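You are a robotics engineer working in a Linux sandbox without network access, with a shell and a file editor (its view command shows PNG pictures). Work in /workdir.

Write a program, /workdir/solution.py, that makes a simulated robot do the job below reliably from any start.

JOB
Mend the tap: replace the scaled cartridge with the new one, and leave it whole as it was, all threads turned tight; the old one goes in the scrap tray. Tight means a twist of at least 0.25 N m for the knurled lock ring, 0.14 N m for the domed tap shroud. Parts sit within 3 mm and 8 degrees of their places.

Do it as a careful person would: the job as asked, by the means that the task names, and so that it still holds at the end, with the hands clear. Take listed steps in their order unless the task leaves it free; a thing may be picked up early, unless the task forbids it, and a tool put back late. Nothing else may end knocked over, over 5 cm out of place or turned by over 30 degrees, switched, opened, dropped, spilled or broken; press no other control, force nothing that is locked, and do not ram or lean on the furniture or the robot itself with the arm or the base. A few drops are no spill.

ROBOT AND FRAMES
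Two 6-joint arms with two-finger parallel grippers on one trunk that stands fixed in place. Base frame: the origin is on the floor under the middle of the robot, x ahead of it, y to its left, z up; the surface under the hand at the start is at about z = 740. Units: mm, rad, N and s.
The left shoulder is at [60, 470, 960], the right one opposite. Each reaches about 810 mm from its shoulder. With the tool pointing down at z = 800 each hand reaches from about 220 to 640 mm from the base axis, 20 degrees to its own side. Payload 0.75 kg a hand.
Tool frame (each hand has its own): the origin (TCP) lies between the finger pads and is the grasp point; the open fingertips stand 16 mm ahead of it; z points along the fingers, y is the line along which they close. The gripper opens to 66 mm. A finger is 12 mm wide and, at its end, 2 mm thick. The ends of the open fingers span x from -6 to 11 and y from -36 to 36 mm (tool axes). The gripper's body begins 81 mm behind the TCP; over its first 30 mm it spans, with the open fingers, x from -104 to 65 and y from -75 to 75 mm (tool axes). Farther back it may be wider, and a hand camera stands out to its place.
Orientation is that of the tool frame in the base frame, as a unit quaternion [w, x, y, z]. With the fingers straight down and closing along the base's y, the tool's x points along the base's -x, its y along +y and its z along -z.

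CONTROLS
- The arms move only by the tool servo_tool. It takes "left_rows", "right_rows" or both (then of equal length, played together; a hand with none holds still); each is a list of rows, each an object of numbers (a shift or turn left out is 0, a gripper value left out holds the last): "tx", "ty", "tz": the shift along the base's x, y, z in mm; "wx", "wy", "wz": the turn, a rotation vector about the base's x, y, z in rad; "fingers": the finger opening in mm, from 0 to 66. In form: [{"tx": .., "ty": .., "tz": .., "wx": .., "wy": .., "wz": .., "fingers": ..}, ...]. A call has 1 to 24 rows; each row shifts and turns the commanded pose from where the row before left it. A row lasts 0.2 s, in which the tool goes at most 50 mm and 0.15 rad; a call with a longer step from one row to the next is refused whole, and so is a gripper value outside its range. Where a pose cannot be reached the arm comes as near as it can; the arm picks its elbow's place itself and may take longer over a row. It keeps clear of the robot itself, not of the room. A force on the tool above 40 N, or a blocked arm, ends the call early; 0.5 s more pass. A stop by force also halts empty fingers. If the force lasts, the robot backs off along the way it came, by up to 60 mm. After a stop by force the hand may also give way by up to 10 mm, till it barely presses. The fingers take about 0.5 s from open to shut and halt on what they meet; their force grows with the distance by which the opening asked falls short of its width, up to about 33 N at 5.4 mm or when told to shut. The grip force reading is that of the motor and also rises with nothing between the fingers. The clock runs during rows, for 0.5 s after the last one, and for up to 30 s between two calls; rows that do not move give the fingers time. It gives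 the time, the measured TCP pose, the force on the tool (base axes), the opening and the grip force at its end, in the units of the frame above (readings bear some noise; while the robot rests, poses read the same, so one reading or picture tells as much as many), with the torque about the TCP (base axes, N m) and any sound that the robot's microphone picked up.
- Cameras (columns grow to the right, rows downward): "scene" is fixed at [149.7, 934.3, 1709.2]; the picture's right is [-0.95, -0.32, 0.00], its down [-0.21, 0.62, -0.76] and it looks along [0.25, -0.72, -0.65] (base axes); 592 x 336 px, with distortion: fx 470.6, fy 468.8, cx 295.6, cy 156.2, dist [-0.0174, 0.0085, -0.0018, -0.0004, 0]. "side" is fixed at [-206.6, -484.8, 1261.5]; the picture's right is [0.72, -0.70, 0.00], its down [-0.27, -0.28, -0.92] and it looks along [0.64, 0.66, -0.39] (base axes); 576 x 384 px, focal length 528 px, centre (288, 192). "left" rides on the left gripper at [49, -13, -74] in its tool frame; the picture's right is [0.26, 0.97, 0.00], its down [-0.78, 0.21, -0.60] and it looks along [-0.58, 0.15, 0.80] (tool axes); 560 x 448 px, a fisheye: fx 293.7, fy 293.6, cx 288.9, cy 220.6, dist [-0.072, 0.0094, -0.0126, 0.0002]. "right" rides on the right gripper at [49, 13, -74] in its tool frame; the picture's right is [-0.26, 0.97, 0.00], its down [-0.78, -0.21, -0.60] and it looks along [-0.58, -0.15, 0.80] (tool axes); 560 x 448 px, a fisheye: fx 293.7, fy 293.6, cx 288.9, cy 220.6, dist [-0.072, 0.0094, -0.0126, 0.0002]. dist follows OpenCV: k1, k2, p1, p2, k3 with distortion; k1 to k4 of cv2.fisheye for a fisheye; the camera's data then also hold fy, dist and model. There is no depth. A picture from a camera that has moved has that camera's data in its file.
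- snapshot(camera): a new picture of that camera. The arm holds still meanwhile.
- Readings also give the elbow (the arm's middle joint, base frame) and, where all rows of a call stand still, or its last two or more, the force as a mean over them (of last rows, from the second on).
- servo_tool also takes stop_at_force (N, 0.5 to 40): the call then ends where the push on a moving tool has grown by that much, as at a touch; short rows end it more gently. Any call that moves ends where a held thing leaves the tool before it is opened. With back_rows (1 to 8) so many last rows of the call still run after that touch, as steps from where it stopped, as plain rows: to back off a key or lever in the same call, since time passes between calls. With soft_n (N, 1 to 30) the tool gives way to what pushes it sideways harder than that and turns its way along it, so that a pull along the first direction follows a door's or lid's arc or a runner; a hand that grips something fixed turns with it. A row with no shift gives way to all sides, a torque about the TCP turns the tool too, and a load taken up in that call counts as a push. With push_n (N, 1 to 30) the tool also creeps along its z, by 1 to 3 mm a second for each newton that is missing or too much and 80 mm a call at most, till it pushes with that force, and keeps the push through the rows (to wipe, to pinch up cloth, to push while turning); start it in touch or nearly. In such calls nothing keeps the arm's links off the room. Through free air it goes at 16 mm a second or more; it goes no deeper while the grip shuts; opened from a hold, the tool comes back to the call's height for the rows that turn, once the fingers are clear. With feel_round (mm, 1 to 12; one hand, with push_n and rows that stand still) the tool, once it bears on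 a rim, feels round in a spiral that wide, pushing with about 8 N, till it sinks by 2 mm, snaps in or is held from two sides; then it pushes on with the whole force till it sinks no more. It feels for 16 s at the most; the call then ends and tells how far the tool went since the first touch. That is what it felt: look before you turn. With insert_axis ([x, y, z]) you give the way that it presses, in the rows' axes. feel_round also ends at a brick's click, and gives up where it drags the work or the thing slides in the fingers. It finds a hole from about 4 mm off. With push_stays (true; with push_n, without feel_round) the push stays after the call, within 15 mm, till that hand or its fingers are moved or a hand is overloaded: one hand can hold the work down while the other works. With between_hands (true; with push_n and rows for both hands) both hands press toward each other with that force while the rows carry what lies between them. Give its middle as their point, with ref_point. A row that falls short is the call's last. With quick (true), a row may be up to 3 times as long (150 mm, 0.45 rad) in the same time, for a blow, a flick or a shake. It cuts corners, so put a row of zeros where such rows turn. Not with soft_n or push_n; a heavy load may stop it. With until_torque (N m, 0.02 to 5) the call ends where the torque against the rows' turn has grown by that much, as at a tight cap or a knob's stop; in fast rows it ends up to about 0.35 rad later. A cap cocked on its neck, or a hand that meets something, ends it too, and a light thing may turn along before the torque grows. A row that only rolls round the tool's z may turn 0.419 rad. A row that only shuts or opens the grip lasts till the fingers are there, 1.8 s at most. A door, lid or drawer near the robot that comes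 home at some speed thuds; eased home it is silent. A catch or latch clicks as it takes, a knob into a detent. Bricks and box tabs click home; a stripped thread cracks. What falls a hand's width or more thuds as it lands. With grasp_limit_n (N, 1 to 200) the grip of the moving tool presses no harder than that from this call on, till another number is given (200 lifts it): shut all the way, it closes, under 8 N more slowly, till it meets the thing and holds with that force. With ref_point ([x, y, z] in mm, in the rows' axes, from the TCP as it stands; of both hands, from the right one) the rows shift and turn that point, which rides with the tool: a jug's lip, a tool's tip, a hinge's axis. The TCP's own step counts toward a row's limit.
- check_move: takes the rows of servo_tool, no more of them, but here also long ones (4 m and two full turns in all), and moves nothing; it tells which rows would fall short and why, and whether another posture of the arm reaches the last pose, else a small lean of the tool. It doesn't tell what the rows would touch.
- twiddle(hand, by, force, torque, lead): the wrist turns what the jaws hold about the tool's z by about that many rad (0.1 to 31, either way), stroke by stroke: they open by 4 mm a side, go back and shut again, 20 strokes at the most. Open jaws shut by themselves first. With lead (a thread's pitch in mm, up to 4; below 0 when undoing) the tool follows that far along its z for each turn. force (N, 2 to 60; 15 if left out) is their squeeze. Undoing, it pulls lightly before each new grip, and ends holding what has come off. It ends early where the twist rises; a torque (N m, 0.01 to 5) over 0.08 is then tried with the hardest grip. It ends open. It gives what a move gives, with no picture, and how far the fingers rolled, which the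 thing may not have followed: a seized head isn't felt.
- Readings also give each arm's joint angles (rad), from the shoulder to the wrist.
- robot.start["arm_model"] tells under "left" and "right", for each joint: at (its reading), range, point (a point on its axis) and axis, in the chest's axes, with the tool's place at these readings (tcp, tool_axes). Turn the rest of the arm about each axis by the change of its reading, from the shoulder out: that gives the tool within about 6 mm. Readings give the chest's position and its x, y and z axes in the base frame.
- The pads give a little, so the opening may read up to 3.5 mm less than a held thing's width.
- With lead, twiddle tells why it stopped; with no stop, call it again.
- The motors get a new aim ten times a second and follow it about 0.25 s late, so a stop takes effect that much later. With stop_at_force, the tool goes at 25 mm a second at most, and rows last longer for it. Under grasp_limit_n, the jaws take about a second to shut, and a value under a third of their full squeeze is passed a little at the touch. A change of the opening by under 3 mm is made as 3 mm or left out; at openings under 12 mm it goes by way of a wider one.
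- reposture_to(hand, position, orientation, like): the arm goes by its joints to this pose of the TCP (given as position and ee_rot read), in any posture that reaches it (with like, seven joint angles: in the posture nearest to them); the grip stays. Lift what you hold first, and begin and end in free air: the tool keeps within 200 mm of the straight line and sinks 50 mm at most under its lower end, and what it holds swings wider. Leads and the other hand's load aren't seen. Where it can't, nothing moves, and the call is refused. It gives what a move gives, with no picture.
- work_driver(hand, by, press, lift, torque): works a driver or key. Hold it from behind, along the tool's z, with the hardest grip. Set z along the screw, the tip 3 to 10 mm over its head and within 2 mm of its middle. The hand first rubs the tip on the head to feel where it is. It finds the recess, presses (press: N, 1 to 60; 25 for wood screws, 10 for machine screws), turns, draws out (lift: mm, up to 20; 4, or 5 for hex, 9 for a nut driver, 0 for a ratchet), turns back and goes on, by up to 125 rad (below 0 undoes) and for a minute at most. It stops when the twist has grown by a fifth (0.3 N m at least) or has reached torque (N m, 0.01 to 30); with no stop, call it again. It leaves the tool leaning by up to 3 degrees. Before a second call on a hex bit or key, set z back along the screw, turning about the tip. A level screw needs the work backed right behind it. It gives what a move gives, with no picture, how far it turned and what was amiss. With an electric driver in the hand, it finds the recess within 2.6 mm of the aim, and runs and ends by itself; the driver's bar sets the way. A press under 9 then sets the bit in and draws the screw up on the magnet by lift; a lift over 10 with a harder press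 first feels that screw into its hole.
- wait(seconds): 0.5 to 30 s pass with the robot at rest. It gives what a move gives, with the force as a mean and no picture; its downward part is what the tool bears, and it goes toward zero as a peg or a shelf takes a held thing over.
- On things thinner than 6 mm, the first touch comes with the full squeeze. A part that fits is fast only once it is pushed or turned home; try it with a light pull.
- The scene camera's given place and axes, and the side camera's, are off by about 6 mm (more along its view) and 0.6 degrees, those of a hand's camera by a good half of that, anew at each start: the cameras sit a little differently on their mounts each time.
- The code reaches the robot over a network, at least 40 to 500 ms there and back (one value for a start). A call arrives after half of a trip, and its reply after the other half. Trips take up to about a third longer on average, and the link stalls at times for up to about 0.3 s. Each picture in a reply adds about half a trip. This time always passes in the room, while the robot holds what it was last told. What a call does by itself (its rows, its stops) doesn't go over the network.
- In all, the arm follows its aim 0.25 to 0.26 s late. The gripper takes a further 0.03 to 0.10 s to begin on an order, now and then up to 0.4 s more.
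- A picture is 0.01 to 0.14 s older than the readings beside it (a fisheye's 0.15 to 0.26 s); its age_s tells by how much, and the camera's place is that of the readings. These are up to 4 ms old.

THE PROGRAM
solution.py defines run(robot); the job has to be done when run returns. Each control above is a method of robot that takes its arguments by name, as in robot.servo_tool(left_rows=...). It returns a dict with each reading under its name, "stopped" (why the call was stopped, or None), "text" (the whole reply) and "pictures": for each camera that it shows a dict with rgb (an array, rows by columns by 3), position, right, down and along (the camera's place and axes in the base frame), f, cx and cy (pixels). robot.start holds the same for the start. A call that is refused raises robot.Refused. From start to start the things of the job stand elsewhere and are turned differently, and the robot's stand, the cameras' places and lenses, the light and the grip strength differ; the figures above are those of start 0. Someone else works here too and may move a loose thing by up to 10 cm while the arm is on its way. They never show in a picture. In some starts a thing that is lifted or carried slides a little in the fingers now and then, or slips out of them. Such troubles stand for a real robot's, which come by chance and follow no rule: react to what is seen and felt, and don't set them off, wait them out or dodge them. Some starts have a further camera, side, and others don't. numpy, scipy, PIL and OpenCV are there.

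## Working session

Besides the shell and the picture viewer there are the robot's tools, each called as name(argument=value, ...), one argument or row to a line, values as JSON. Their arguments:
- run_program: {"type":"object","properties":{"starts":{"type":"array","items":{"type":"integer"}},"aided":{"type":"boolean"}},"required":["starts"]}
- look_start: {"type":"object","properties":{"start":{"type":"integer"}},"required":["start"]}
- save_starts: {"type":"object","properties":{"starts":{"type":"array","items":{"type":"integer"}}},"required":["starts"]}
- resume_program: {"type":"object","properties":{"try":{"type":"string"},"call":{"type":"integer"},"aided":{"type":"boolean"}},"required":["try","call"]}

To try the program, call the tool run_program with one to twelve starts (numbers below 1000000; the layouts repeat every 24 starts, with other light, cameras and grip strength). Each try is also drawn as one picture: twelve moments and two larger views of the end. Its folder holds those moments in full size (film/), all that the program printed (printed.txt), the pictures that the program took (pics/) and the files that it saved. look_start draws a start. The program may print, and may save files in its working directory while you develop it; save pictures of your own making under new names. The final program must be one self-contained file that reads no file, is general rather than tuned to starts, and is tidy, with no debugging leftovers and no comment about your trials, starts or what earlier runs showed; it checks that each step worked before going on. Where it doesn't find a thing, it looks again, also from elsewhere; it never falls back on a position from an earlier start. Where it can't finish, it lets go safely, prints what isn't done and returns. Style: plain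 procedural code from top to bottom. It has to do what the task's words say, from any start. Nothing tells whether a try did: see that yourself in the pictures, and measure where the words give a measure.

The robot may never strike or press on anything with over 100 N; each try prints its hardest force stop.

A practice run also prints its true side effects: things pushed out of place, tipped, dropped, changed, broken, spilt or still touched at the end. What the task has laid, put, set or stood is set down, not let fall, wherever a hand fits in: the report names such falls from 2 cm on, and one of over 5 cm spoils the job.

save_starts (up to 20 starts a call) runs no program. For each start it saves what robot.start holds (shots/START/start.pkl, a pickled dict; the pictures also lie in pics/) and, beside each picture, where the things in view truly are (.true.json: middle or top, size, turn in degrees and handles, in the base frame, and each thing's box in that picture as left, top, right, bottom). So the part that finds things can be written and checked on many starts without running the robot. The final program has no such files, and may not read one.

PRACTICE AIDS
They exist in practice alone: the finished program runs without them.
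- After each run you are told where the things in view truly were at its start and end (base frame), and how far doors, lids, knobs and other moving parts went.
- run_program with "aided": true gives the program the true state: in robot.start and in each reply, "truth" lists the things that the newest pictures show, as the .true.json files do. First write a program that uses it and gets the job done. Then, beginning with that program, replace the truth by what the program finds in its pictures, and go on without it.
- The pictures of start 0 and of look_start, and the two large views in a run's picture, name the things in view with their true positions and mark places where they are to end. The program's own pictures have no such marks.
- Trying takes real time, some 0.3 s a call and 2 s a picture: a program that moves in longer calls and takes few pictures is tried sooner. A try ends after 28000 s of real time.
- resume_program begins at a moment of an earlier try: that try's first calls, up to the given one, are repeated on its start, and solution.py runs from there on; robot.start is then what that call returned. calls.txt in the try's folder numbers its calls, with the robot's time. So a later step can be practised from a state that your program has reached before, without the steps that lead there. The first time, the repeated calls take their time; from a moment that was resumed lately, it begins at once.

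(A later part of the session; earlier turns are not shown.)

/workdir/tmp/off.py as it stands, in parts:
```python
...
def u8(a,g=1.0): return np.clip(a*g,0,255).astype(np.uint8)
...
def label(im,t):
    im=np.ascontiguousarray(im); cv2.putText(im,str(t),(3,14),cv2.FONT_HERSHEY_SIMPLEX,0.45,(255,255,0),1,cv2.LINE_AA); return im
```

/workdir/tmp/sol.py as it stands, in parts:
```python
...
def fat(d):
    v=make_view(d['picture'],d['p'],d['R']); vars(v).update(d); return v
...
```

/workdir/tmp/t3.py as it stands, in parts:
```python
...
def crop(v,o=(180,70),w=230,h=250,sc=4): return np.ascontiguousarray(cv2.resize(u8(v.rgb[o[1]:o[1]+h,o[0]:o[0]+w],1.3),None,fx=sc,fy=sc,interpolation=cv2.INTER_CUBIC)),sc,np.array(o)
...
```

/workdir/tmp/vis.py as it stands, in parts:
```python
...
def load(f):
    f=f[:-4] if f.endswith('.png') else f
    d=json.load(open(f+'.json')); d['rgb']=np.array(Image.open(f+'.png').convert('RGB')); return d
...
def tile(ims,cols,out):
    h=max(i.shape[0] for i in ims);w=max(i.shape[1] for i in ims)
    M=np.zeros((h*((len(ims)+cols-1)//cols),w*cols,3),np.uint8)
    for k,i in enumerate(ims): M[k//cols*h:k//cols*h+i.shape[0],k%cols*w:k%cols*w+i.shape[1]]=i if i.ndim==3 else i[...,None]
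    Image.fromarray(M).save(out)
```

```bash
cd /workdir; for f in e1 e2 e5 e8 e9 e10; do echo "## $f"; cat tmp/$f.py; done; cat tmp/off.py tmp/pv.py tmp/pl.py
```

```text
## e1
def run(robot):
    begin(Rec(robot)); h='left'; t0=time.process_time()
    move('right',np.array([300,-300,1040.]),hand_axes('right',(300,-300)))
    P=lambda x,y,z,roll,lean=0:(np.array([x,y,z],float),hand_axes(h,(x,y),roll,lean))
    survey(h,[P(380,260,1050,0.3),P(380,170,1050,0.3),P(400,70,1030,0.3,0.1),P(430,140,1000,-0.7)]); print(S.errors[h])
    survey(h,[P(470,135,965,-0.5),P(470,135,965,0.7),P(470,135,965,2.0),P(420,330,960,1.0),P(380,380,860,0),P(440,400,860,-1.2,0.25)]); print(S.errors[h])
    print(finish_survey(h),S.errors[h],time.process_time()-t0)
    move(h,np.array([420,300,980.]),DOWN); move(h,np.array([470,135,980.]),DOWN,rest=2)
    checkpoint('cal')
    for p,R in (P(470,135,950,0.7),P(470,135,950,-0.5),P(470,135,950,2.0),P(330,30,950,0),P(330,30,850,0)):
        move(h,p,R); e=pose_error(h,p,R); n=S.robot.n; ok=trim(h,p,R); v=look(h); print(e*[1,1,1,1e3,1e3,1e3],ok,S.robot.n-n-1,v.drift)
    dump()
## e2
def run(robot):
    restore(robot,'/workdir/runs/007_start2/ck_cal.pkl'); h='left'
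    S.axis,S.yaw=find_tap(S.views,find_block(S.views[:4])[0]); A=S.axis; print(A,S.yaw)
    R=about_z(S.yaw)@DOWN
    move(h,at(A,940),R); trim(h,at(A,940),R); show('above'); look(h,'above')
    move(h,at(A,909),R,step=10); trim(h,at(A,909),R); show('at'); look(h,'at')
    set_fingers(h,0); show('grip'); servo(h,[{},{}]); look(h,'grip')
    for k in range(8):
        servo(h,[row((0,0,3))]*2+[{},{}]); show('pull'); 
        if k%2: look(h,'pull')
    print(S.robot.truth)
    move(h,at(A,970),R); servo(h,[{},{}]); look(h,'up'); show('up')
    S.robot.snapshot(camera='scene'); S.robot.snapshot(camera='side')
    checkpoint('lever'); dump()
## e5
def run(robot):
    restore(robot,'/workdir/runs/009_start2/ck_shroud0.pkl'); h='left'; A=S.axis
    R=hand_axes(h,A,-2.4)
    go(h,at(A,872),R); show('at'); print(cmdgap(h))
    for k in range(4):
        set_fingers(h,0); show('grip'); z0=tool(h)[0][2]
        servo(h,[row((0,0,11)),{},{}]); show('pull')
        for j in range(1 if k<3 else 8):
            spin(h,4.8 if k<3 else 0.6); show('spin')
            if tool(h)[0][2]>z0+3: break
        if tool(h)[0][2]>z0+3: break
        servo(h,[row((0,0,-10)),{},{}]); show('back')
        set_fingers(h,66); show('open')
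        spin(h,-4.8); show('ret'); trim(h,at(A,873+k),R); show('trim'); print(cmdgap(h))
    look(h,'free'); tr('shroud')
    R=tool(h)[1]; R=about_z(bearing(-R[:,0]))@DOWN
    move(h,at(A,900),R,step=8); show('up'); look(h,'up'); tr('shroud','ring')
    move(h,at(A,960),R,step=15); show('up'); look(h,'up'); tr('shroud','ring')
    P=(360,400); R=hand_axes(h,P,0.5)
    move(h,at(P,960),R); go(h,at(P,785),R); move(h,at(P,770),R,step=4); show('down'); set_fingers(h,66); rest(h); look(h,'put'); tr('shroud')
    move(h,at(P,850),R); move(h,at(P,960),R)
    for z,roll in ((950,0.7),(925,0.7),(925,-0.9),(925,2.3),(925,-2.4),(885,0.7),(885,-0.9)):
        R=hand_axes(h,A,roll); go(h,at(A,z),R); look(h,'stack')
    tr('ring','washer','cart')
    checkpoint('red0')
    dump()
## e8
def run(robot):
    restore(robot,'/workdir/runs/013_start2/ck_wash0.pkl'); h='left'; A=S.axis
    R=about_z(S.yaw)@DOWN
    go(h,at(A,878.5),R); show('at'); look(h,'at')
    set_fingers(h,0,grasp_limit_n=15); show('grip'); rest(h); look(h,'grip'); tr('washer')
    for z in (885,900,925,950):
        move(h,at(A,z),R,step=5,rest=2); show('up'); look(h,'up'); tr('washer')
    P=(440,280)
    move(h,at(P,950),R); go(h,at(P,768),R); look(h,'over'); tr('washer'); move(h,at(P,756.5),R,step=3); show('down'); set_fingers(h,52); rest(h); look(h,'put'); tr('washer')
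    move(h,at(P,800),R,rest=2); look(h,'put'); move(h,at(P,950),R); set_fingers(h,66,grasp_limit_n=200)
    move(h,at(A,950),R); go(h,at(A,910),R); look(h,'cart');  go(h,at(A,882),R); look(h,'cart')
    checkpoint('cart0')
    set_fingers(h,0); show('grip'); look(h,'grip')
    for k in range(10):
        servo(h,[row((0,0,2.5))]*2+[{},{}]); show('pull')
        if k%2: look(h,'pull'); tr('scaled')
    move(h,at(A,960),R,rest=2); show('up'); look(h,'up'); tr('scaled')
    P=(330,30); R=hand_axes(h,P,0.5)
    move(h,at(P,960),R); go(h,at(P,810),R); move(h,at(P,790),R,step=3,stop_at_force=8); show('down'); set_fingers(h,66); rest(h); look(h,'put'); tr('scaled')
    move(h,at(P,950),R)
    for z,roll in ((925,0.7),(885,0.7),(885,-0.9),(885,2.3),(885,-2.4),(850,0.7),(850,-2.4)):
        R=hand_axes(h,A,roll); move(h,at(A,max(z,880)),R); go(h,at(A,z),R); look(h,'empty')
    move(h,at(A,950),R)
    checkpoint('empty')
    dump()
## e9
def run(robot):
    restore(robot,'/workdir/runs/014_start2/ck_empty.pkl'); h='left'; A=S.axis
    P=np.array([334,30.]); move(h,at(P,950),hand_axes(h,P,0.5)); move(h,at(P,880),hand_axes(h,P,0.5),rest=2); look(h,'see')
    for name,z,dx in (('neck0',795,0),('neck3',795,3),('stem3',816,3),('stem0',816,0),('body',775,3)):
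        P,lug=T('scaled'); R=about_z(lug)@np.diag([1,-1,-1.]); p=at(P,z)-dx*R[:,0]
        move(h,p+UP*60,R); go(h,p,R,step=10); look(h,name); set_fingers(h,0); show(name); 
        move(h,p+UP*30,R,rest=2); look(h,name); tr('scaled')
        move(h,p+[0,80,60],R,step=45); move(h,p+UP*30,R,step=45,rest=8); look(h,name); tr('scaled'); show(name)
        go(h,p+UP*8,R); move(h,p-UP*2,R,step=3); set_fingers(h,66); move(h,p+UP*70,R,rest=2); look(h,'put'); tr('scaled')
    P,lug=T('scaled')
    for lean,back,z in ((0.7,45,790),(0.9,45,780)):
        out=heading(outward(h,P)); R=hand_axes(h,P,0,lean); move(h,at(P,880)-back*out,R); move(h,at(P,z)-back*out,R,rest=3); look(h,'side')
    move(h,at(P,900)-back*out,R)
    dump()
## e10
def run(robot):
    restore(robot,'/workdir/runs/014_start2/ck_empty.pkl'); h='left'; A=S.axis
    look(h,'x'); P,lug=T('new'); lean=0.4
    R=hand_axes(h,P,0,lean); p=at(P,788)-R@[3,0,8]
    move(h,at(p,950),R); go(h,p+UP*50,R); look(h,'far'); go(h,p,R,step=10); look(h,'far'); set_fingers(h,0); show('grip'); 
    move(h,p+UP*130,R,rest=2); look(h,'up'); tr('new')
    Q=np.array([350,190.]); R=hand_axes(h,Q,0,lean); q=at(Q,788)-R@[3,0,8]
    move(h,at((350,60),p[2]+130),R); move(h,q+UP*130,R); go(h,q+UP*8,R); move(h,q-UP*1,R,step=3); show('down'); set_fingers(h,66); move(h,q+UP*70,R,rest=2); look(h,'put'); tr('new')
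    P,lug=T('new'); print(P,lug)
    checkpoint('staged')
    R=about_z(lug)@np.diag([1,-1,-1.]); p=at(P,815.5)-2*R[:,0]
    move(h,p+UP*40,R); go(h,p,R,step=10); look(h,'stem'); set_fingers(h,0); show('grip'); held=(at(P,740)-tool(h)[0])@tool(h)[1]; print(held)
    move(h,at(p,960),R)
    R=about_z(S.yaw)@DOWN; aim=lambda z:at(A,z)-R@held
    move(h,aim(880),R); go(h,aim(859),R,step=8); show('over'); look(h,'over'); tr('new')
    checkpoint('cartover')
    for z in (853,847,840,833,826,820,814):
        move(h,aim(z),R,step=3,rest=2); show('in %d'%z); print(tool(h)[0]+tool(h)[1]@held); look(h,'in'); tr('new')
    set_fingers(h,66); move(h,at(A,930),R,rest=2); look(h,'done'); tr('new')
    checkpoint('cartin')
    dump()
# offline helpers on top of the solution library
import sys,pickle,glob,json
sys.path.insert(0,'/workdir/tmp')
exec(open('/workdir/tmp/sol.py').read())
from PIL import Image,ImageDraw
from vis import tile
def loadck(path):
    n,d,views=pickle.load(open(path,'rb')); vars(S).update(d); S.views=[fat(v) for v in views]; return S.views
def loadviews(run):
    return [fat(v) for v in pickle.load(open('/workdir/runs/%s/views.pkl'%run,'rb'))]
def u8(a,g=1.0): return np.clip(a*g,0,255).astype(np.uint8)
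def top(v,c,z,half,res,cubic=True):
    g=np.arange(-half,half+1e-6,res); X,Y=np.meshgrid(-g,-g,indexing='ij')
    uv=project(v,np.dstack([X+c[0],Y+c[1],np.full(X.shape,z)])).astype(np.float32)
    return cv2.remap(v.rgb,uv[...,0],uv[...,1],cv2.INTER_CUBIC)
def side(v,c,z0,z1,half,res):
    # vertical plane through c facing the camera
    d=at(c,0)-at(v.p,0); d/=np.linalg.norm(d); r=np.cross(d,UP)
    U,Z=np.meshgrid(np.arange(-half,half+1e-6,res),np.arange(z1,z0-1e-6,-res))
    uv=project(v,at(c,0)+U[...,None]*r+Z[...,None]*UP).astype(np.float32)
    return cv2.remap(v.rgb,uv[...,0],uv[...,1],cv2.INTER_CUBIC)
def label(im,t):
    im=np.ascontiguousarray(im); cv2.putText(im,str(t),(3,14),cv2.FONT_HERSHEY_SIMPLEX,0.45,(255,255,0),1,cv2.LINE_AA); return im
from off import *
import sys
run=sys.argv[1]; V=loadviews(run); sel=sys.argv[2] if len(sys.argv)>2 else ':'
idx=list(range(len(V))); idx=eval('idx[%s]'%sel) if ':' in sel else eval('[%s]'%sel)
crop=eval(sys.argv[3]) if len(sys.argv)>3 else (0,0,560,448); sc=float(sys.argv[4]) if len(sys.argv)>4 else 1; cols=int(sys.argv[5]) if len(sys.argv)>5 else 3
tile([label(cv2.resize(u8(V[i].rgb[crop[1]:crop[3],crop[0]:crop[2]]),None,fx=sc,fy=sc,interpolation=cv2.INTER_CUBIC),'%d %s #%d'%(i,V[i].tag,V[i].n)) for i in idx],cols,'/workdir/tmp/a.png')
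print(len(V),[ (i,v.tag) for i,v in enumerate(V)])
import pickle,sys,numpy as np
L=pickle.load(open('/workdir/runs/%s/log.pkl'%sys.argv[1],'rb')); a,b=int(sys.argv[2]),int(sys.argv[3]); h=sys.argv[4] if len(sys.argv)>4 else 'left'
for n,name,k,r in L:
    if a<=n<=b:
        rows=k.get(h+'_rows',[]); tot=np.sum([[w.get(x,0) for x in('tx','ty','tz','wx','wy','wz')] for w in rows],0).round(2) if rows else ''
        ex=' | '.join(l for l in r['text'].split('\n') if not l.startswith(('time','left_','right_','chest','left joints','right joints','truth')))[:260]
        print(n,name,len(rows),tot,{x:y for x,y in k.items() if 'rows' not in x},r.get('time'),r.get(h+'_position'),'F',r.get(h+'_ft_force'),'M',r.get(h+'_moment'),r.get(h+'_grip_width'),r.get(h+'_gripper_force'),ex)
```

```bash
cd /workdir; for f in e11 e12 e13 e14 e15; do echo "## $f"; cat tmp/$f.py; done; ls runs; ls shots | head -3; ls shots/0 shots/0/pics 2>/dev/null; cat shots/0/pics/*scene.true.json | head -c 3000
```

```text
## e11
def run(robot):
    restore(robot,'/workdir/runs/016_start2/ck_staged.pkl'); h='left'; A=S.axis
    look(h,'x'); P,lug=T('new'); print(P,lug)
    R=about_z(lug)@np.diag([1,-1,-1.]); p=at(P,795)-2*R[:,0]
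    move(h,p+UP*50,R); go(h,p,R,step=10); look(h,'neck'); set_fingers(h,0); show('grip'); held=(at(P,740)-tool(h)[0])@tool(h)[1]; print(held)
    move(h,at(p,940),R); show('lift')
    if S.reading['stopped']: dump(); return
    R=about_z(S.yaw)@DOWN; aim=lambda z:at(A,z)-R@held
    move(h,aim(880),R); go(h,aim(859),R,step=8); show('over'); look(h,'over'); tr('new')
    checkpoint('cartover')
    for z in (853,847,840,833,826,820,814):
        move(h,aim(z),R,step=3,rest=2); show('in %d'%z); print(tool(h)[0]+tool(h)[1]@held); look(h,'in'); tr('new')
    set_fingers(h,66); move(h,at(A,930),R,rest=2); look(h,'done'); tr('new')
    checkpoint('cartin')
    dump()
## e12
def pick(name,tcp,force,yaw=0,opening=66,dx=0):
    h='left'; P,_=T(name); R=about_z(yaw)@DOWN; p=at(P,740+tcp)-dx*R[:,0]
    move(h,at(tool(h)[0],950),tool(h)[1]); move(h,at(p,950),R); set_fingers(h,opening); move(h,p+UP*40,R); go(h,p,R,step=10); look(h,name); set_fingers(h,0,grasp_limit_n=force); show('grip '+name)
    held=np.array([dx,0,tool(h)[0][2]-740]); move(h,at(p,915+tcp),R); show('lift'); return held
def run(robot):
    restore(robot,'/workdir/runs/017_start2/ck_cartover.pkl'); h='left'; A=S.axis
    held=np.array([2.3,-1.25,55.7]); R=about_z(S.yaw)@DOWN; aim=lambda z:at(A,z)-R@held
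    for z in (850,826,821):
        move(h,aim(z),R,step=4,rest=2,free=False); show('in %d'%z)
    relax(h); show('relax'); set_fingers(h,45); show('open'); look(h,'in'); tr('new')
    held=pick('washer',17,15,opening=52); aim=lambda z:at(A,z)-R@held
    move(h,aim(915),R); go(h,aim(887),R,held,step=8); look(h,'over'); tr('washer')
    for z in (880,870,861):
        move(h,aim(z),R,step=4,rest=2,free=False); show('in %d'%z); look(h,'in'); tr('washer')
    relax(h); show('relax'); set_fingers(h,50); show('open'); look(h,'in'); tr('washer')
    checkpoint('washed')
    yaw=outward(h,A)+2.4
    held=pick('lock',24,200,yaw=yaw); R=about_z(yaw)@DOWN; aim=lambda z:at(A,z)-R@held
    move(h,aim(915),R); move(h,aim(885),R,step=15); go(h,aim(871),R,held,step=8); look(h,'over'); tr('lock')
    for z in (864,858,852,846,842):
        move(h,aim(z),R,step=4,rest=2,free=False); show('in %d'%z); look(h,'in'); tr('lock')
    checkpoint('lockon')
    for k in range(4):
        spin(h,-1.2); show('spin'); look(h,'spin'); tr('lock')
    dump()
## e13
def slow(h,angle,step,**k):
    n=int(round(abs(angle)/step)); return aim_along(h,[S.aim[h]+[0,0,0,0,0,angle*(i+1)/n] for i in range(n)],2,**k)
def run(robot):
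    restore(robot,'/workdir/runs/018_start2/ck_lockon.pkl'); h='left'; A=S.axis
    R=about_z(outward(h,A)+2.4)@DOWN
    spin(h,-4.8); show('spin')
    for k in range(4):
        relax(h); set_fingers(h,66); spin(h,4.8); trim(h,at(A,870-k),R); set_fingers(h,0); show('grip')
        for j in range(4):
            st=slow(h,-1.2,0.06,until_torque=0.15); show('slow'); 
            if st: break
        look(h,'x'); tr('lock','new')
        if st: break
    checkpoint('locksnug')
    for j in range(30):
        slow(h,-0.04,0.02); show('more')
    look(h,'x'); tr('lock','new')
    dump()
## e14
def slow(h,angle,step,**k):
    n=int(round(abs(angle)/step)); return aim_along(h,[S.aim[h]+[0,0,0,0,0,angle*(i+1)/n] for i in range(n)],2,**k)
def pick(name,tcp,force,yaw=0,opening=66,dx=0):
    h='left'; P,_=T(name); R=about_z(yaw)@DOWN; p=at(P,740+tcp)-dx*R[:,0]
    move(h,at(tool(h)[0],950),tool(h)[1]); move(h,at(p,950),R); set_fingers(h,opening); move(h,p+UP*40,R); go(h,p,R,step=10); look(h,name); set_fingers(h,0,grasp_limit_n=force); show('grip '+name); rest(h); look(h,name)
    held=np.array([dx,0,tool(h)[0][2]-740]); move(h,at(p,915+tcp),R); show('lift'); return held
def run(robot):
    restore(robot,'/workdir/runs/019_start2/ck_locksnug.pkl'); h='left'; A=S.axis
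    for j in range(3): slow(h,-0.04,0.02); show('more')
    relax(h); set_fingers(h,66); look(h,'x'); R=about_z(S.yaw)@DOWN
    held=pick('limit',17.5,20,opening=48,dx=2); aim=lambda z:at(A,z)-R@held
    move(h,aim(915),R); go(h,aim(887),R,held,step=8); look(h,'over'); tr('limit')
    for z in (880,871,867):
        move(h,aim(z),R,step=4,rest=2,free=False); show('in %d'%z); look(h,'in'); tr('limit')
    relax(h); show('relax'); set_fingers(h,50); look(h,'in'); tr('limit')
    checkpoint('redon')
    yaw=outward(h,A)+2.4
    held=pick('shroud',32,200,yaw=yaw); R=about_z(yaw)@DOWN; aim=lambda z:at(A,z)-R@held
    move(h,aim(915),R); move(h,aim(890),R,step=15); go(h,aim(875),R,held,step=8); look(h,'over'); tr('shroud')
    for z in (865,850,843,836):
        move(h,aim(z),R,step=4,rest=2,free=False); show('in %d'%z); look(h,'in'); tr('shroud')
    checkpoint('shroudon')
    spin(h,-4.8); show('spin')
    for k in range(5):
        relax(h); set_fingers(h,66); spin(h,4.8); trim(h,at(A,873-k*0.7),R); set_fingers(h,0)
        for j in range(4):
            st=slow(h,-1.2,0.06,until_torque=0.12)
            if st: break
        show('slow'); look(h,'x'); tr('shroud')
        if st: break
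    checkpoint('shroudsnug')
    for j in range(9):
        slow(h,-0.04,0.02); show('more')
    look(h,'x'); tr('shroud')
    dump()
## e15
def pick(name,tcp,force,yaw=0,opening=66,dx=0):
    h='left'; P,lug=T(name); yaw=lug+np.pi; R=about_z(yaw)@DOWN; p=at(P,740+tcp)-dx*R[:,0]
    move(h,at(tool(h)[0],950),tool(h)[1]); move(h,at(p,950),R); set_fingers(h,opening); move(h,p+UP*40,R); go(h,p,R,step=10); look(h,name); set_fingers(h,0,grasp_limit_n=force); show('grip '+name); rest(h); look(h,name)
    held=np.array([dx,0,tool(h)[0][2]-740]); move(h,at(p,915+tcp),R); show('lift'); return held
def run(robot):
    restore(robot,'/workdir/runs/020_start2/ck_shroudsnug.pkl'); h='left'; A=S.axis
    spin(h,-0.04); relax(h); set_fingers(h,66); look(h,'x'); R=about_z(S.yaw)@DOWN
    held=pick('lever',20,200,opening=56,dx=2); aim=lambda z:at(A,z)-R@held
    move(h,aim(920),R); go(h,aim(907),R,held,step=8); look(h,'over'); tr('lever')
    checkpoint('leverover')
    for z in (902,896,890,884,878,872,866,860):
        move(h,aim(z),R,step=4,rest=2,free=False); show('in %d'%z); look(h,'in'); tr('lever')
    relax(h); show('relax'); set_fingers(h,60); look(h,'in'); tr('lever')
    move(h,at(A,980),R,rest=2); look(h,'end')
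    dump()
003_start2
004_start2
005_start2
006_start0
006_start11
006_start12
006_start6
007_start11
007_start2
008_start2
009_start2
010_start2
011_start2
012_start2
013_start2
014_start2
015_start2
016_start2
017_start2
018_start2
019_start2
020_start2
021_start2
0
1
10
shots/0:
pics
start.pkl

shots/0/pics:
000_left.json
000_left.png
000_left.true.json
000_right.json
000_right.png
000_right.true.json
000_scene.json
000_scene.png
000_scene.true.json
000_side.json
000_side.png
000_side.true.json
{"time_s": 0.0, "things": [{"name": "new cartridge", "centre": [296.0, 102.0, 779.0], "size": [35.0, 38.0, 78.0], "yaw": 90.0, "tilt": 0, "foot_top_z": [740.0, 818.0], "box": [335, 207, 350, 233]}, {"name": "domed tap shroud", "centre": [470.0, 135.0, 864.0], "size": [52.0, 52.0, 47.0], "yaw": -90.0, "tilt": 0, "foot_top_z": [840.0, 887.0], "box": [266, 181, 287, 203]}, {"name": "tap lever", "centre": [434.0, 135.0, 902.0], "size": [40.0, 112.0, 25.0], "yaw": -90.0, "tilt": 0, "foot_top_z": [889.0, 914.0], "box": [267, 170, 311, 187]}, {"name": "scrap tray", "top": [475.0, -140.0, 744.0], "size": [120.0, 100.0], "yaw": -90.0}, {"name": "scrap tray", "centre": [475.0, -140.0, 751.0], "size": [130.0, 110.0, 22.0], "yaw": -90.0, "tilt": 0, "foot_top_z": [740.0, 762.0], "box": [284, 140, 326, 175]}]}
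```

View /workdir/start0/pics/000_scene.png

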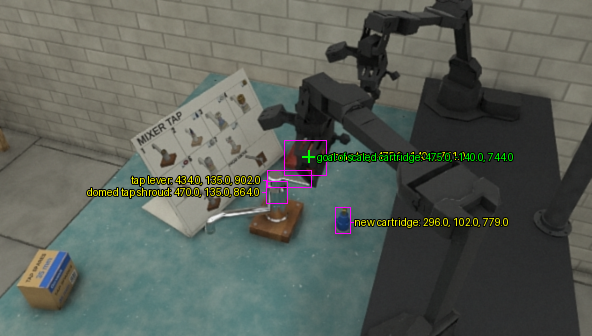

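View /workdir/start0/pics/000_left.png

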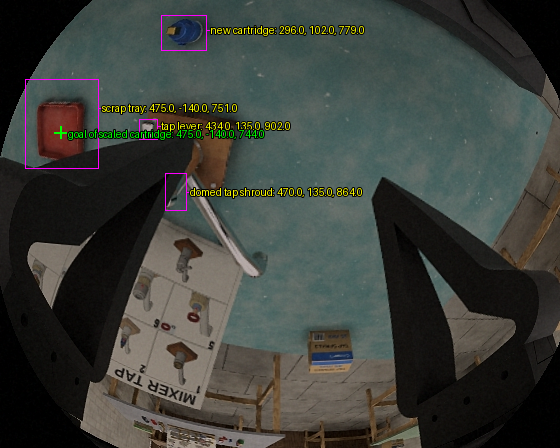

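View /workdir/tmp/m_scene0.png

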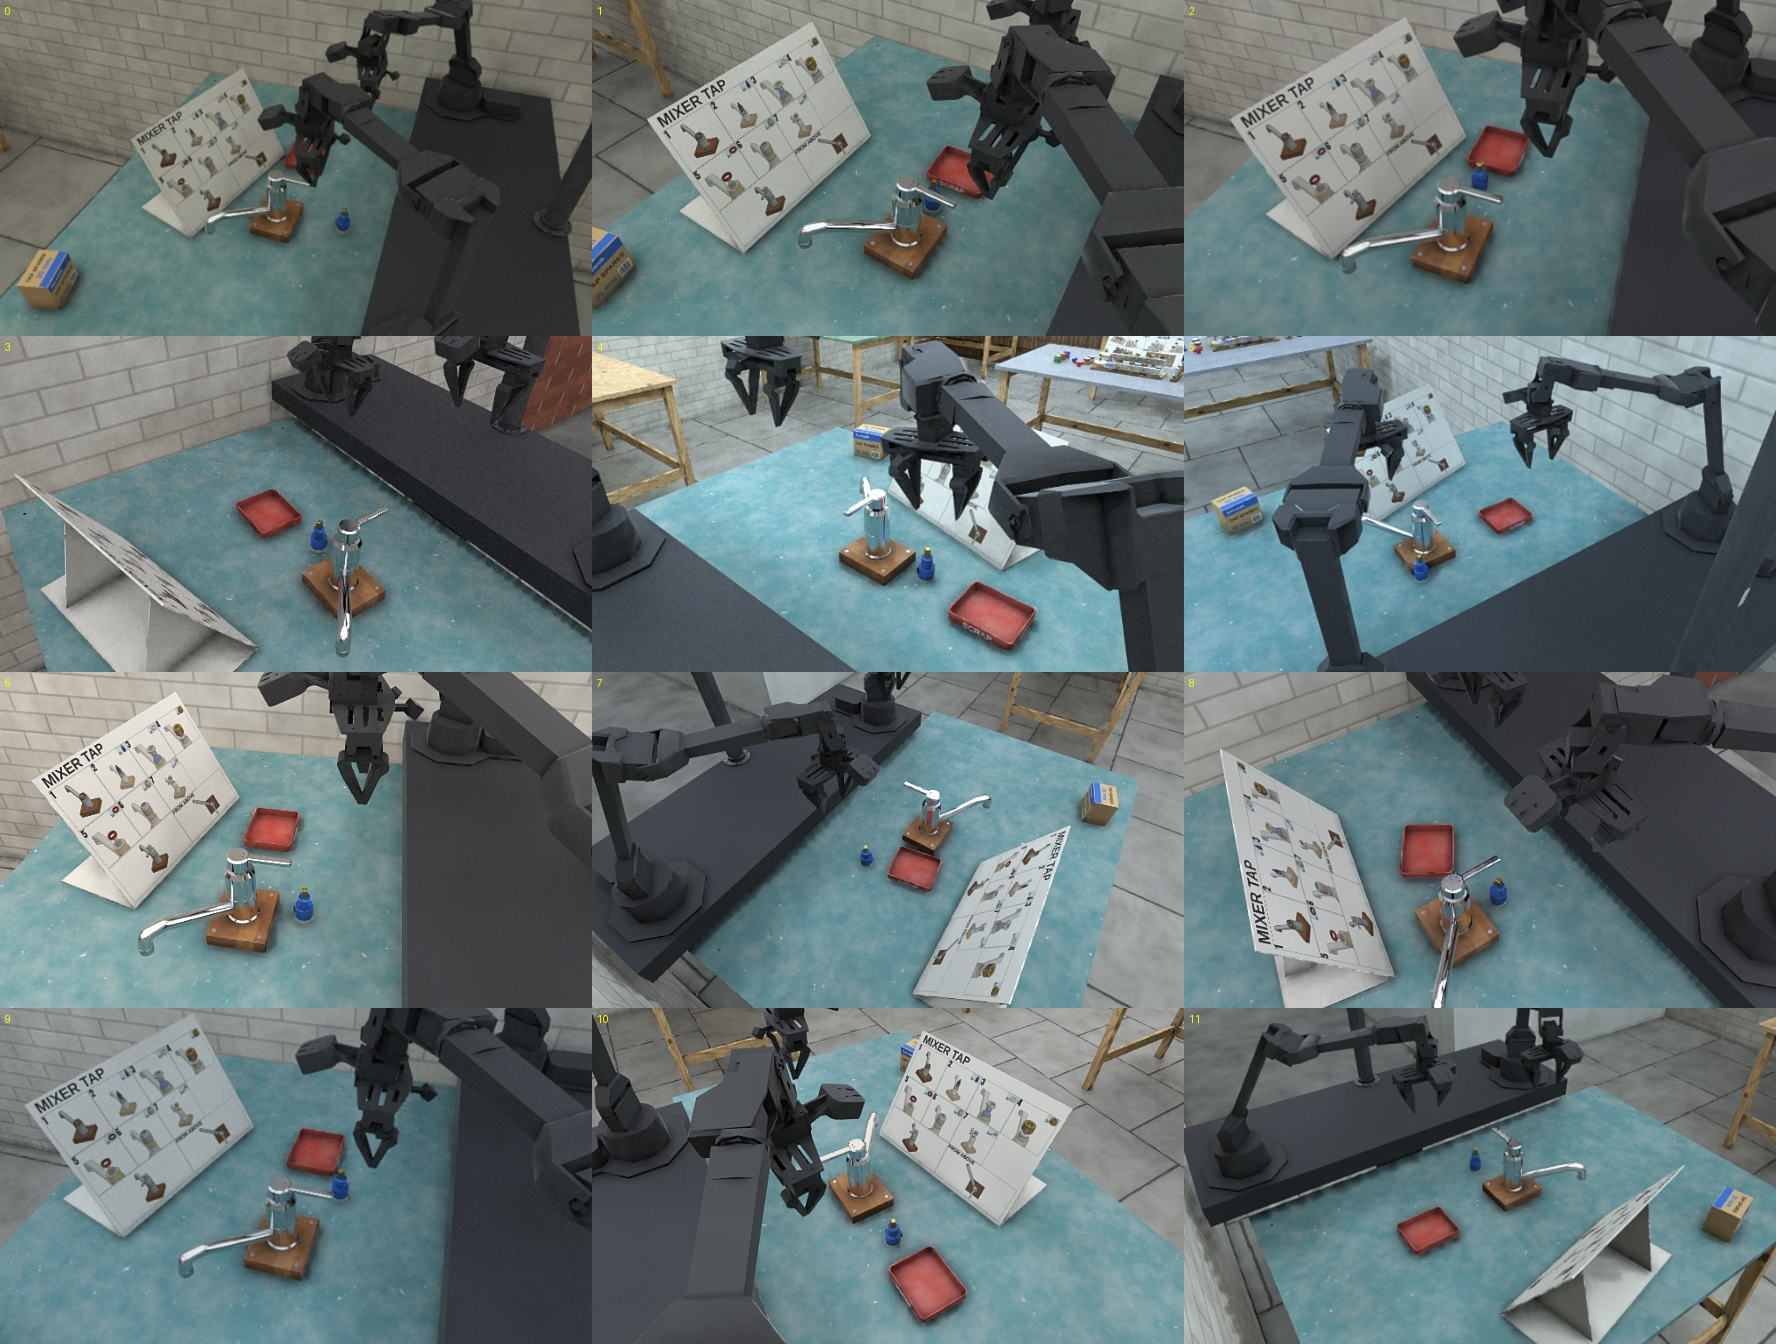

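```bash
cd /workdir; python3 - <<'E'
import json,glob,pickle
for s in range(24):
    d={}
    for f in glob.glob(f'shots/{s}/pics/*.true.json'):
        for t in json.load(open(f))['things']:
            if 'centre' in t: d[t['name']]=t
    st=pickle.load(open(f'shots/{s}/start.pkl','rb'))
    print(s,{k[:12]:(v['centre'][:2],v['yaw']) for k,v in d.items()},st['left_position'],st['right_position'], 'side' in st['pictures'])
E
```

```text
0 {'new cartridg': ([296.0, 102.0], 90.0), 'domed tap sh': ([470.0, 135.0], -90.0), 'tap lever': ([434.0, 135.0], -90.0), 'scrap tray': ([475.0, -140.0], -90.0)} [336.0, 248.9, 1066.9] [284.8, -41.3, 1069.0] True
1 {'new cartridg': ([473.0, 24.0], -79.0), 'domed tap sh': ([470.0, 135.0], -90.0), 'tap lever': ([434.0, 135.0], -90.0), 'scrap tray': ([467.0, -95.0], -177.0)} [315.0, 161.0, 1034.9] [339.2, -95.7, 1033.4] True
2 {'new cartridg': ([477.0, -20.0], 154.0), 'domed tap sh': ([470.0, 135.0], -90.0), 'tap lever': ([434.0, 135.0], -90.0), 'scrap tray': ([475.0, -140.0], -90.0), 'tap leaflet': ([710.0, 14.0], -104.0)} [312.5, 167.2, 1098.5] [346.5, -66.1, 1033.2] True
3 {'new cartridg': ([438.0, 13.0], -158.0), 'domed tap sh': ([470.0, 135.0], -90.0), 'tap lever': ([434.0, 135.0], -90.0), 'scrap tray': ([475.0, -140.0], -90.0)} [286.4, 208.6, 1125.2] [345.2, -69.3, 1033.1] True
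4 {'new cartridg': ([490.0, 20.0], -128.0), 'domed tap sh': ([470.0, 135.0], -90.0), 'tap lever': ([434.0, 135.0], -90.0), 'scrap tray': ([475.0, -140.0], -90.0)} [285.2, 210.3, 1122.0] [342.7, -80.3, 1033.3] True
5 {'new cartridg': ([398.0, 183.0], 13.0), 'domed tap sh': ([470.0, 135.0], -90.0), 'tap lever': ([434.0, 135.0], -90.0), 'scrap tray': ([475.0, -140.0], -90.0)} [364.7, 285.0, 1106.2] [279.5, -74.3, 1078.7] True
6 {'new cartridg': ([362.0, 103.0], 105.0), 'domed tap sh': ([470.0, 135.0], -90.0), 'tap lever': ([434.0, 135.0], -90.0), 'scrap tray': ([475.0, -140.0], -90.0)} [280.7, 216.8, 1142.2] [285.7, -36.2, 1058.3] True
7 {'new cartridg': ([374.0, -59.0], 123.0), 'domed tap sh': ([470.0, 135.0], -90.0), 'tap lever': ([434.0, 135.0], -90.0), 'scrap tray': ([504.0, -6.0], 11.0)} [291.0, 203.0, 1129.3] [333.1, -115.8, 1034.0] True
8 {'new cartridg': ([367.0, 128.0], -164.0), 'domed tap sh': ([470.0, 135.0], -90.0), 'tap lever': ([434.0, 135.0], -90.0), 'scrap tray': ([426.0, -50.0], -122.0)} [336.8, 249.1, 1085.4] [285.5, -38.0, 1075.3] True
9 {'new cartridg': ([396.0, -23.0], 143.0), 'domed tap sh': ([470.0, 135.0], -90.0), 'tap lever': ([434.0, 135.0], -90.0), 'scrap tray': ([475.0, -140.0], -90.0)} [315.4, 160.9, 1059.1] [333.8, -113.5, 1033.9] True
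10 {'new cartridg': ([472.0, -16.0], 69.0), 'domed tap sh': ([470.0, 135.0], -90.0), 'tap lever': ([434.0, 135.0], -90.0), 'scrap tray': ([475.0, -140.0], -90.0), 'tap leaflet': ([753.0, 118.0], -79.0)} [400.3, 271.5, 1058.9] [280.7, -67.5, 1074.9] True
11 {'new cartridg': ([325.0, 108.0], -164.0), 'domed tap sh': ([470.0, 135.0], -90.0), 'tap lever': ([434.0, 135.0], -90.0), 'scrap tray': ([475.0, -140.0], -90.0)} [424.7, 275.1, 1034.1] [347.8, -52.1, 1032.7] True
12 {'new cartridg': ([328.0, 108.0], -165.0), 'domed tap sh': ([470.0, 135.0], -90.0), 'tap lever': ([434.0, 135.0], -90.0), 'scrap tray': ([475.0, -140.0], -90.0)} [307.4, 176.6, 1057.1] [279.0, -73.3, 1058.1] True
13 {'new cartridg': ([528.0, 14.0], 98.0), 'domed tap sh': ([470.0, 135.0], -90.0), 'tap lever': ([434.0, 135.0], -90.0), 'scrap tray': ([475.0, -140.0], -90.0)} [295.8, 194.7, 1115.6] [282.3, -61.8, 1065.3] True
14 {'new cartridg': ([448.0, 38.0], -10.0), 'domed tap sh': ([520.0, 135.0], -90.0), 'tap lever': ([484.0, 135.0], -90.0), 'scrap tray': ([525.0, -140.0], -90.0)} [289.9, 750.7, 1045.6] [329.6, -126.7, 1034.5] True
15 {'new cartridg': ([512.0, 13.0], 159.0), 'domed tap sh': ([470.0, 135.0], -90.0), 'tap lever': ([434.0, 135.0], -90.0), 'scrap tray': ([475.0, -140.0], -90.0)} [336.3, 249.0, 1062.1] [274.8, -88.4, 1058.4] True
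16 {'new cartridg': ([412.0, 273.0], -67.0), 'domed tap sh': ([470.0, 135.0], -90.0), 'tap lever': ([434.0, 135.0], -90.0), 'scrap tray': ([475.0, -140.0], -90.0)} [356.1, 219.8, 1056.0] [284.7, -46.0, 1075.9] True
17 {'new cartridg': ([421.0, 263.0], -107.0), 'domed tap sh': ([520.0, 135.0], -90.0), 'tap lever': ([484.0, 135.0], -90.0), 'scrap tray': ([525.0, -140.0], -90.0)} [272.2, 227.4, 1137.4] [285.8, -29.8, 1033.0] True
18 {'new cartridg': ([309.0, 93.0], 177.0), 'domed tap sh': ([470.0, 135.0], -90.0), 'tap lever': ([434.0, 135.0], -90.0), 'scrap tray': ([508.0, -77.0], 150.0)} [380.3, 228.0, 1034.7] [341.9, -84.9, 1032.8] True
19 {'new cartridg': ([593.0, -58.0], 33.0), 'domed tap sh': ([470.0, 135.0], -90.0), 'tap lever': ([434.0, 135.0], -90.0), 'scrap tray': ([475.0, -140.0], -90.0)} [303.1, 183.1, 1067.0] [329.0, -127.8, 1034.3] True
20 {'new cartridg': ([317.0, 177.0], 2.0), 'domed tap sh': ([470.0, 135.0], -90.0), 'tap lever': ([434.0, 135.0], -90.0), 'scrap tray': ([475.0, -140.0], -90.0), 'tap leaflet': ([675.0, 57.0], -90.0)} [352.5, 270.3, 1035.5] [277.0, -81.5, 1082.2] True
21 {'new cartridg': ([449.0, 12.0], 132.0), 'domed tap sh': ([470.0, 135.0], -90.0), 'tap lever': ([434.0, 135.0], -90.0), 'scrap tray': ([475.0, -140.0], -90.0), 'tap leaflet': ([723.0, -81.0], -105.0)} [347.1, 233.4, 1089.4] [331.8, -119.1, 1033.5] True
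22 {'new cartridg': ([366.0, 121.0], 140.0), 'domed tap sh': ([520.0, 135.0], -90.0), 'tap lever': ([484.0, 135.0], -90.0), 'scrap tray': ([529.0, -31.0], -70.0)} [321.7, 268.5, 1112.7] [285.9, -28.6, 1032.9] True
23 {'new cartridg': ([453.0, 169.0], 123.0), 'domed tap sh': ([470.0, 85.0], -90.0), 'tap lever': ([434.0, 85.0], -90.0), 'scrap tray': ([526.0, -96.0], -7.0)} [335.0, 250.5, 1069.7] [283.0, -55.8, 1087.4] True
```

```bash
cd /workdir/tmp; for r in 008 009 010 011 012 013 014 015 016 017 018 019 020 021; do python3 - <<E
import pickle
try:
    V=pickle.load(open('/workdir/runs/${r}_start2/views.pkl','rb')); print('$r',[(i,v['tag']) for i,v in enumerate(V)])
except Exception as e: print('$r',e)
E
done; python3 pv.py 018_start2 0:12 "(0,0,560,448)" 0.85 4
```

```text
008 [(0, 'above'), (1, 'at'), (2, 'grip'), (3, 'pull'), (4, 'pull'), (5, 'pull'), (6, 'pull'), (7, 'up')]
009 [(0, 'over'), (1, 'down'), (2, 'open'), (3, 'left'), (4, 'shroud'), (5, 'shroud'), (6, 'shroud'), (7, 'tw'), (8, 'tw'), (9, 'tw'), (10, 'tw'), (11, 'tw')]
010 [(0, 'spin'), (1, 'spin'), (2, 'spin'), (3, 'spin'), (4, 'pull'), (5, 'spin'), (6, 'spin'), (7, 'spin'), (8, 'spin'), (9, 'pull'), (10, 'spin'), (11, 'spin'), (12, 'spin'), (13, 'spin'), (14, 'pull'), (15, 'spin'), (16, 'spin'), (17, 'spin'), (18, 'spin'), (19, 'pull')]
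011 [(0, 'free'), (1, 'up'), (2, 'up'), (3, 'put'), (4, 'stack'), (5, 'stack'), (6, 'stack'), (7, 'stack'), (8, 'stack'), (9, 'stack'), (10, 'stack')]
012 [(0, 'at'), (1, 'grip'), (2, 'up'), (3, 'up'), (4, 'up'), (5, 'up'), (6, 'up'), (7, 'over'), (8, 'put'), (9, 'put'), (10, 'lock'), (11, 'lock'), (12, 'spun'), (13, 'spun'), (14, 'spun'), (15, 'spun'), (16, 'spun')]
013 [(0, 'up'), (1, 'up'), (2, 'over'), (3, 'put'), (4, 'stack'), (5, 'stack'), (6, 'stack'), (7, 'stack'), (8, 'stack'), (9, 'stack'), (10, 'stack'), (11, 'stack')]
014 [(0, 'at'), (1, 'grip'), (2, 'up'), (3, 'up'), (4, 'up'), (5, 'up'), (6, 'over'), (7, 'put'), (8, 'put'), (9, 'cart'), (10, 'cart'), (11, 'grip'), (12, 'pull'), (13, 'pull'), (14, 'pull'), (15, 'pull'), (16, 'pull'), (17, 'up'), (18, 'put'), (19, 'empty'), (20, 'empty'), (21, 'empty'), (22, 'empty'), (23, 'empty'), (24, 'empty'), (25, 'empty')]
015 [(0, 'see'), (1, 'neck0'), (2, 'neck0'), (3, 'neck0'), (4, 'put'), (5, 'neck3'), (6, 'neck3'), (7, 'neck3'), (8, 'put'), (9, 'stem3'), (10, 'stem3'), (11, 'stem3'), (12, 'put'), (13, 'stem0'), (14, 'stem0'), (15, 'stem0'), (16, 'put'), (17, 'body'), (18, 'body'), (19, 'body'), (20, 'put'), (21, 'side'), (22, 'side')]
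016 [(0, 'x'), (1, 'far'), (2, 'far'), (3, 'up'), (4, 'put'), (5, 'stem'), (6, 'over'), (7, 'in'), (8, 'in'), (9, 'in'), (10, 'in'), (11, 'in'), (12, 'in'), (13, 'in'), (14, 'done')]
017 [(0, 'x'), (1, 'neck'), (2, 'over'), (3, 'in'), (4, 'in'), (5, 'in'), (6, 'in'), (7, 'in'), (8, 'in'), (9, 'in'), (10, 'done')]
018 [(0, 'in'), (1, 'washer'), (2, 'over'), (3, 'in'), (4, 'in'), (5, 'in'), (6, 'in'), (7, 'lock'), (8, 'over'), (9, 'in'), (10, 'in'), (11, 'in'), (12, 'in'), (13, 'in'), (14, 'spin'), (15, 'spin'), (16, 'spin'), (17, 'spin')]
019 [(0, 'x'), (1, 'x'), (2, 'x'), (3, 'x'), (4, 'x')]
020 [(0, 'x'), (1, 'limit'), (2, 'limit'), (3, 'over'), (4, 'in'), (5, 'in'), (6, 'in'), (7, 'in'), (8, 'shroud'), (9, 'shroud'), (10, 'over'), (11, 'in'), (12, 'in'), (13, 'in'), (14, 'in'), (15, 'x'), (16, 'x'), (17, 'x'), (18, 'x')]
021 [(0, 'x'), (1, 'lever'), (2, 'lever'), (3, 'over'), (4, 'in'), (5, 'in'), (6, 'in'), (7, 'in'), (8, 'in'), (9, 'in'), (10, 'in'), (11, 'in'), (12, 'in'), (13, 'end')]
18 [(0, 'in'), (1, 'washer'), (2, 'over'), (3, 'in'), (4, 'in'), (5, 'in'), (6, 'in'), (7, 'lock'), (8, 'over'), (9, 'in'), (10, 'in'), (11, 'in'), (12, 'in'), (13, 'in'), (14, 'spin'), (15, 'spin'), (16, 'spin'), (17, 'spin')]
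```

View /workdir/tmp/a.png

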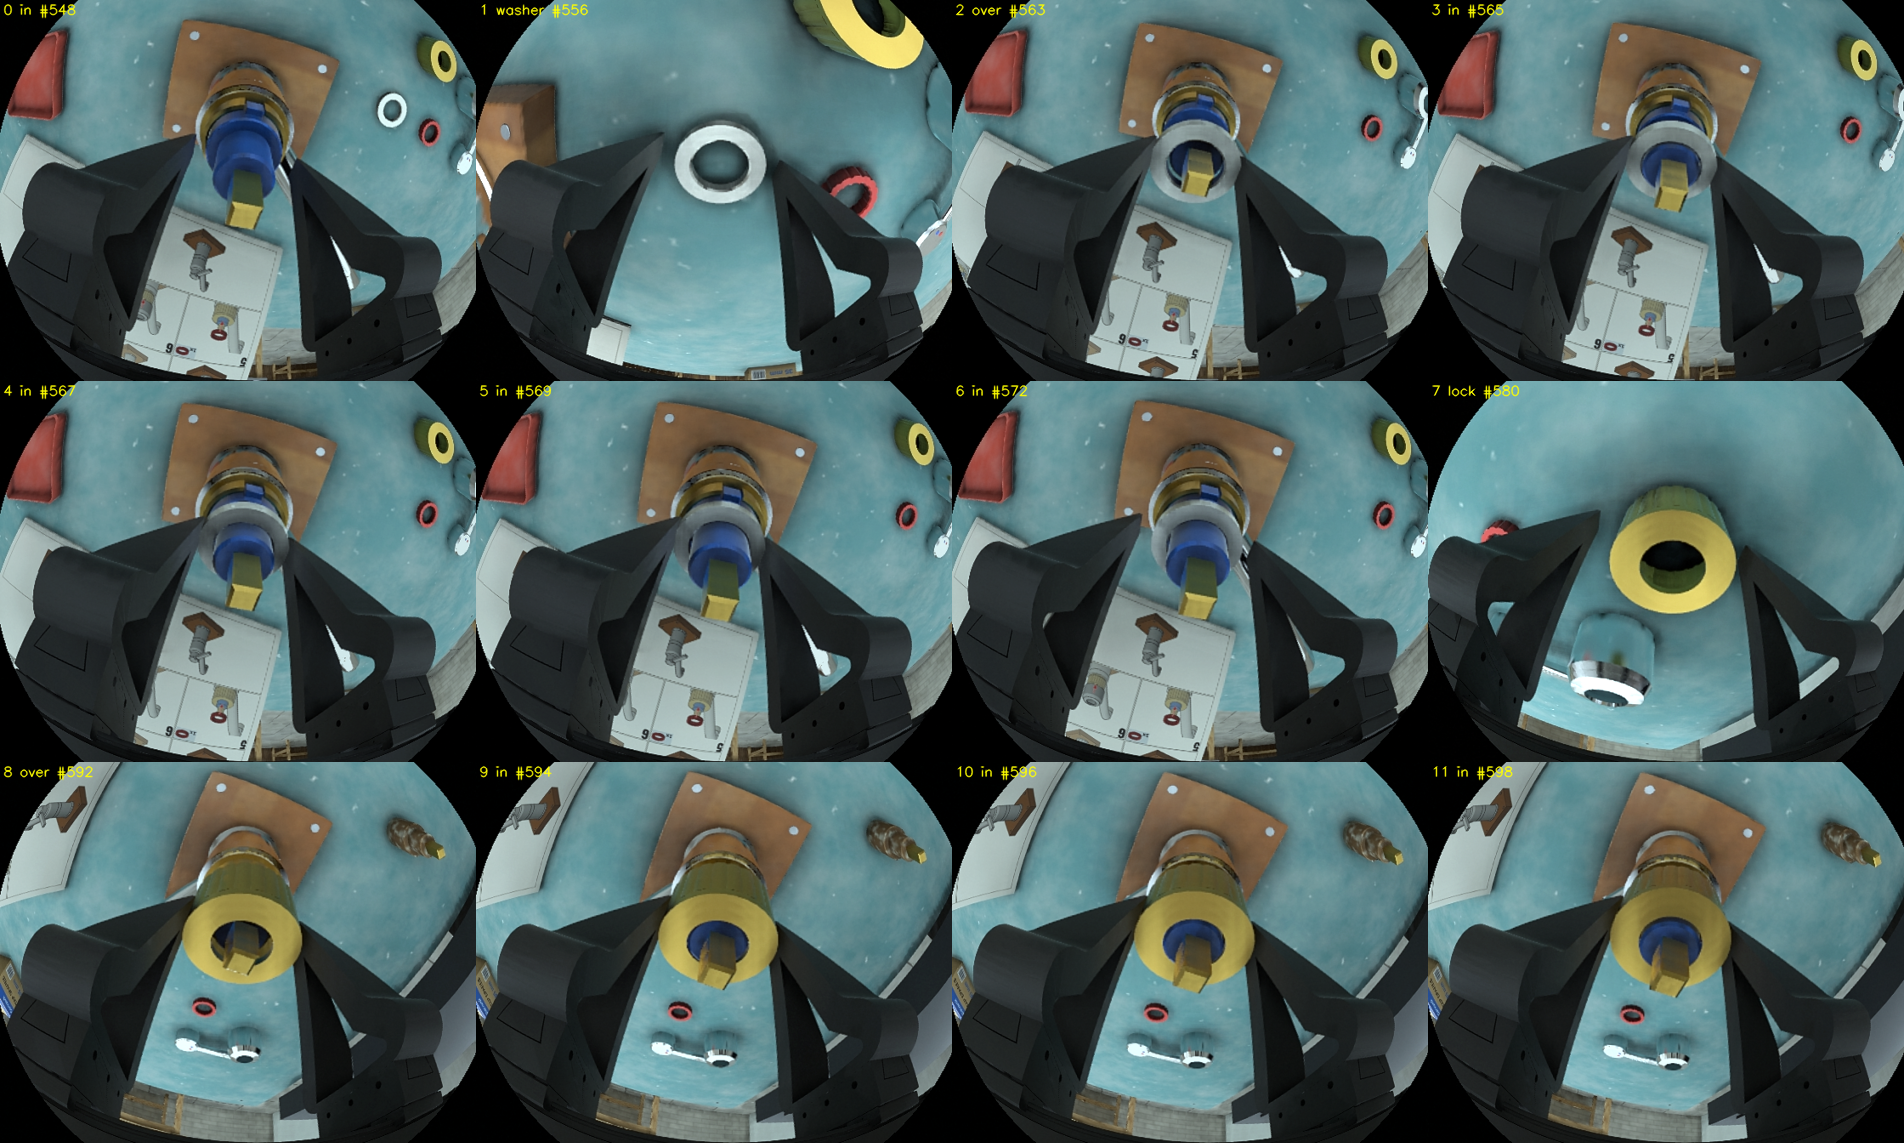

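```bash
cd /workdir/tmp; cat > mv.py <<'E'
from off import *
import sys
# mv.py run:idx,idx run:idx ... -- crop scale cols
a=sys.argv[1:]; k=a.index('--'); crop=eval(a[k+1]); sc=float(a[k+2]); cols=int(a[k+3]); ims=[]
for spec in a[:k]:
    run,sel=spec.split(':'); run=glob.glob('/workdir/runs/'+run+'*')[0].split('/')[-1]
    V=pickle.load(open('/workdir/runs/%s/views.pkl'%run,'rb'))
    for i in eval('[%s]'%sel):
        v=fat(V[i]); ims.append(label(cv2.resize(u8(v.rgb[crop[1]:crop[3],crop[0]:crop[2]]),None,fx=sc,fy=sc,interpolation=cv2.INTER_CUBIC),'%s:%d %s'%(run,i,v.tag)))
tile(ims,cols,'/workdir/tmp/a.png')
E
python3 mv.py 020:1,3,8,10 021:1,3 008:0,7 016:1,5 017:1,2 014:17 015:1,0 -- "(130,20,430,320)" 1.25 5
```

```text
(no output)
```

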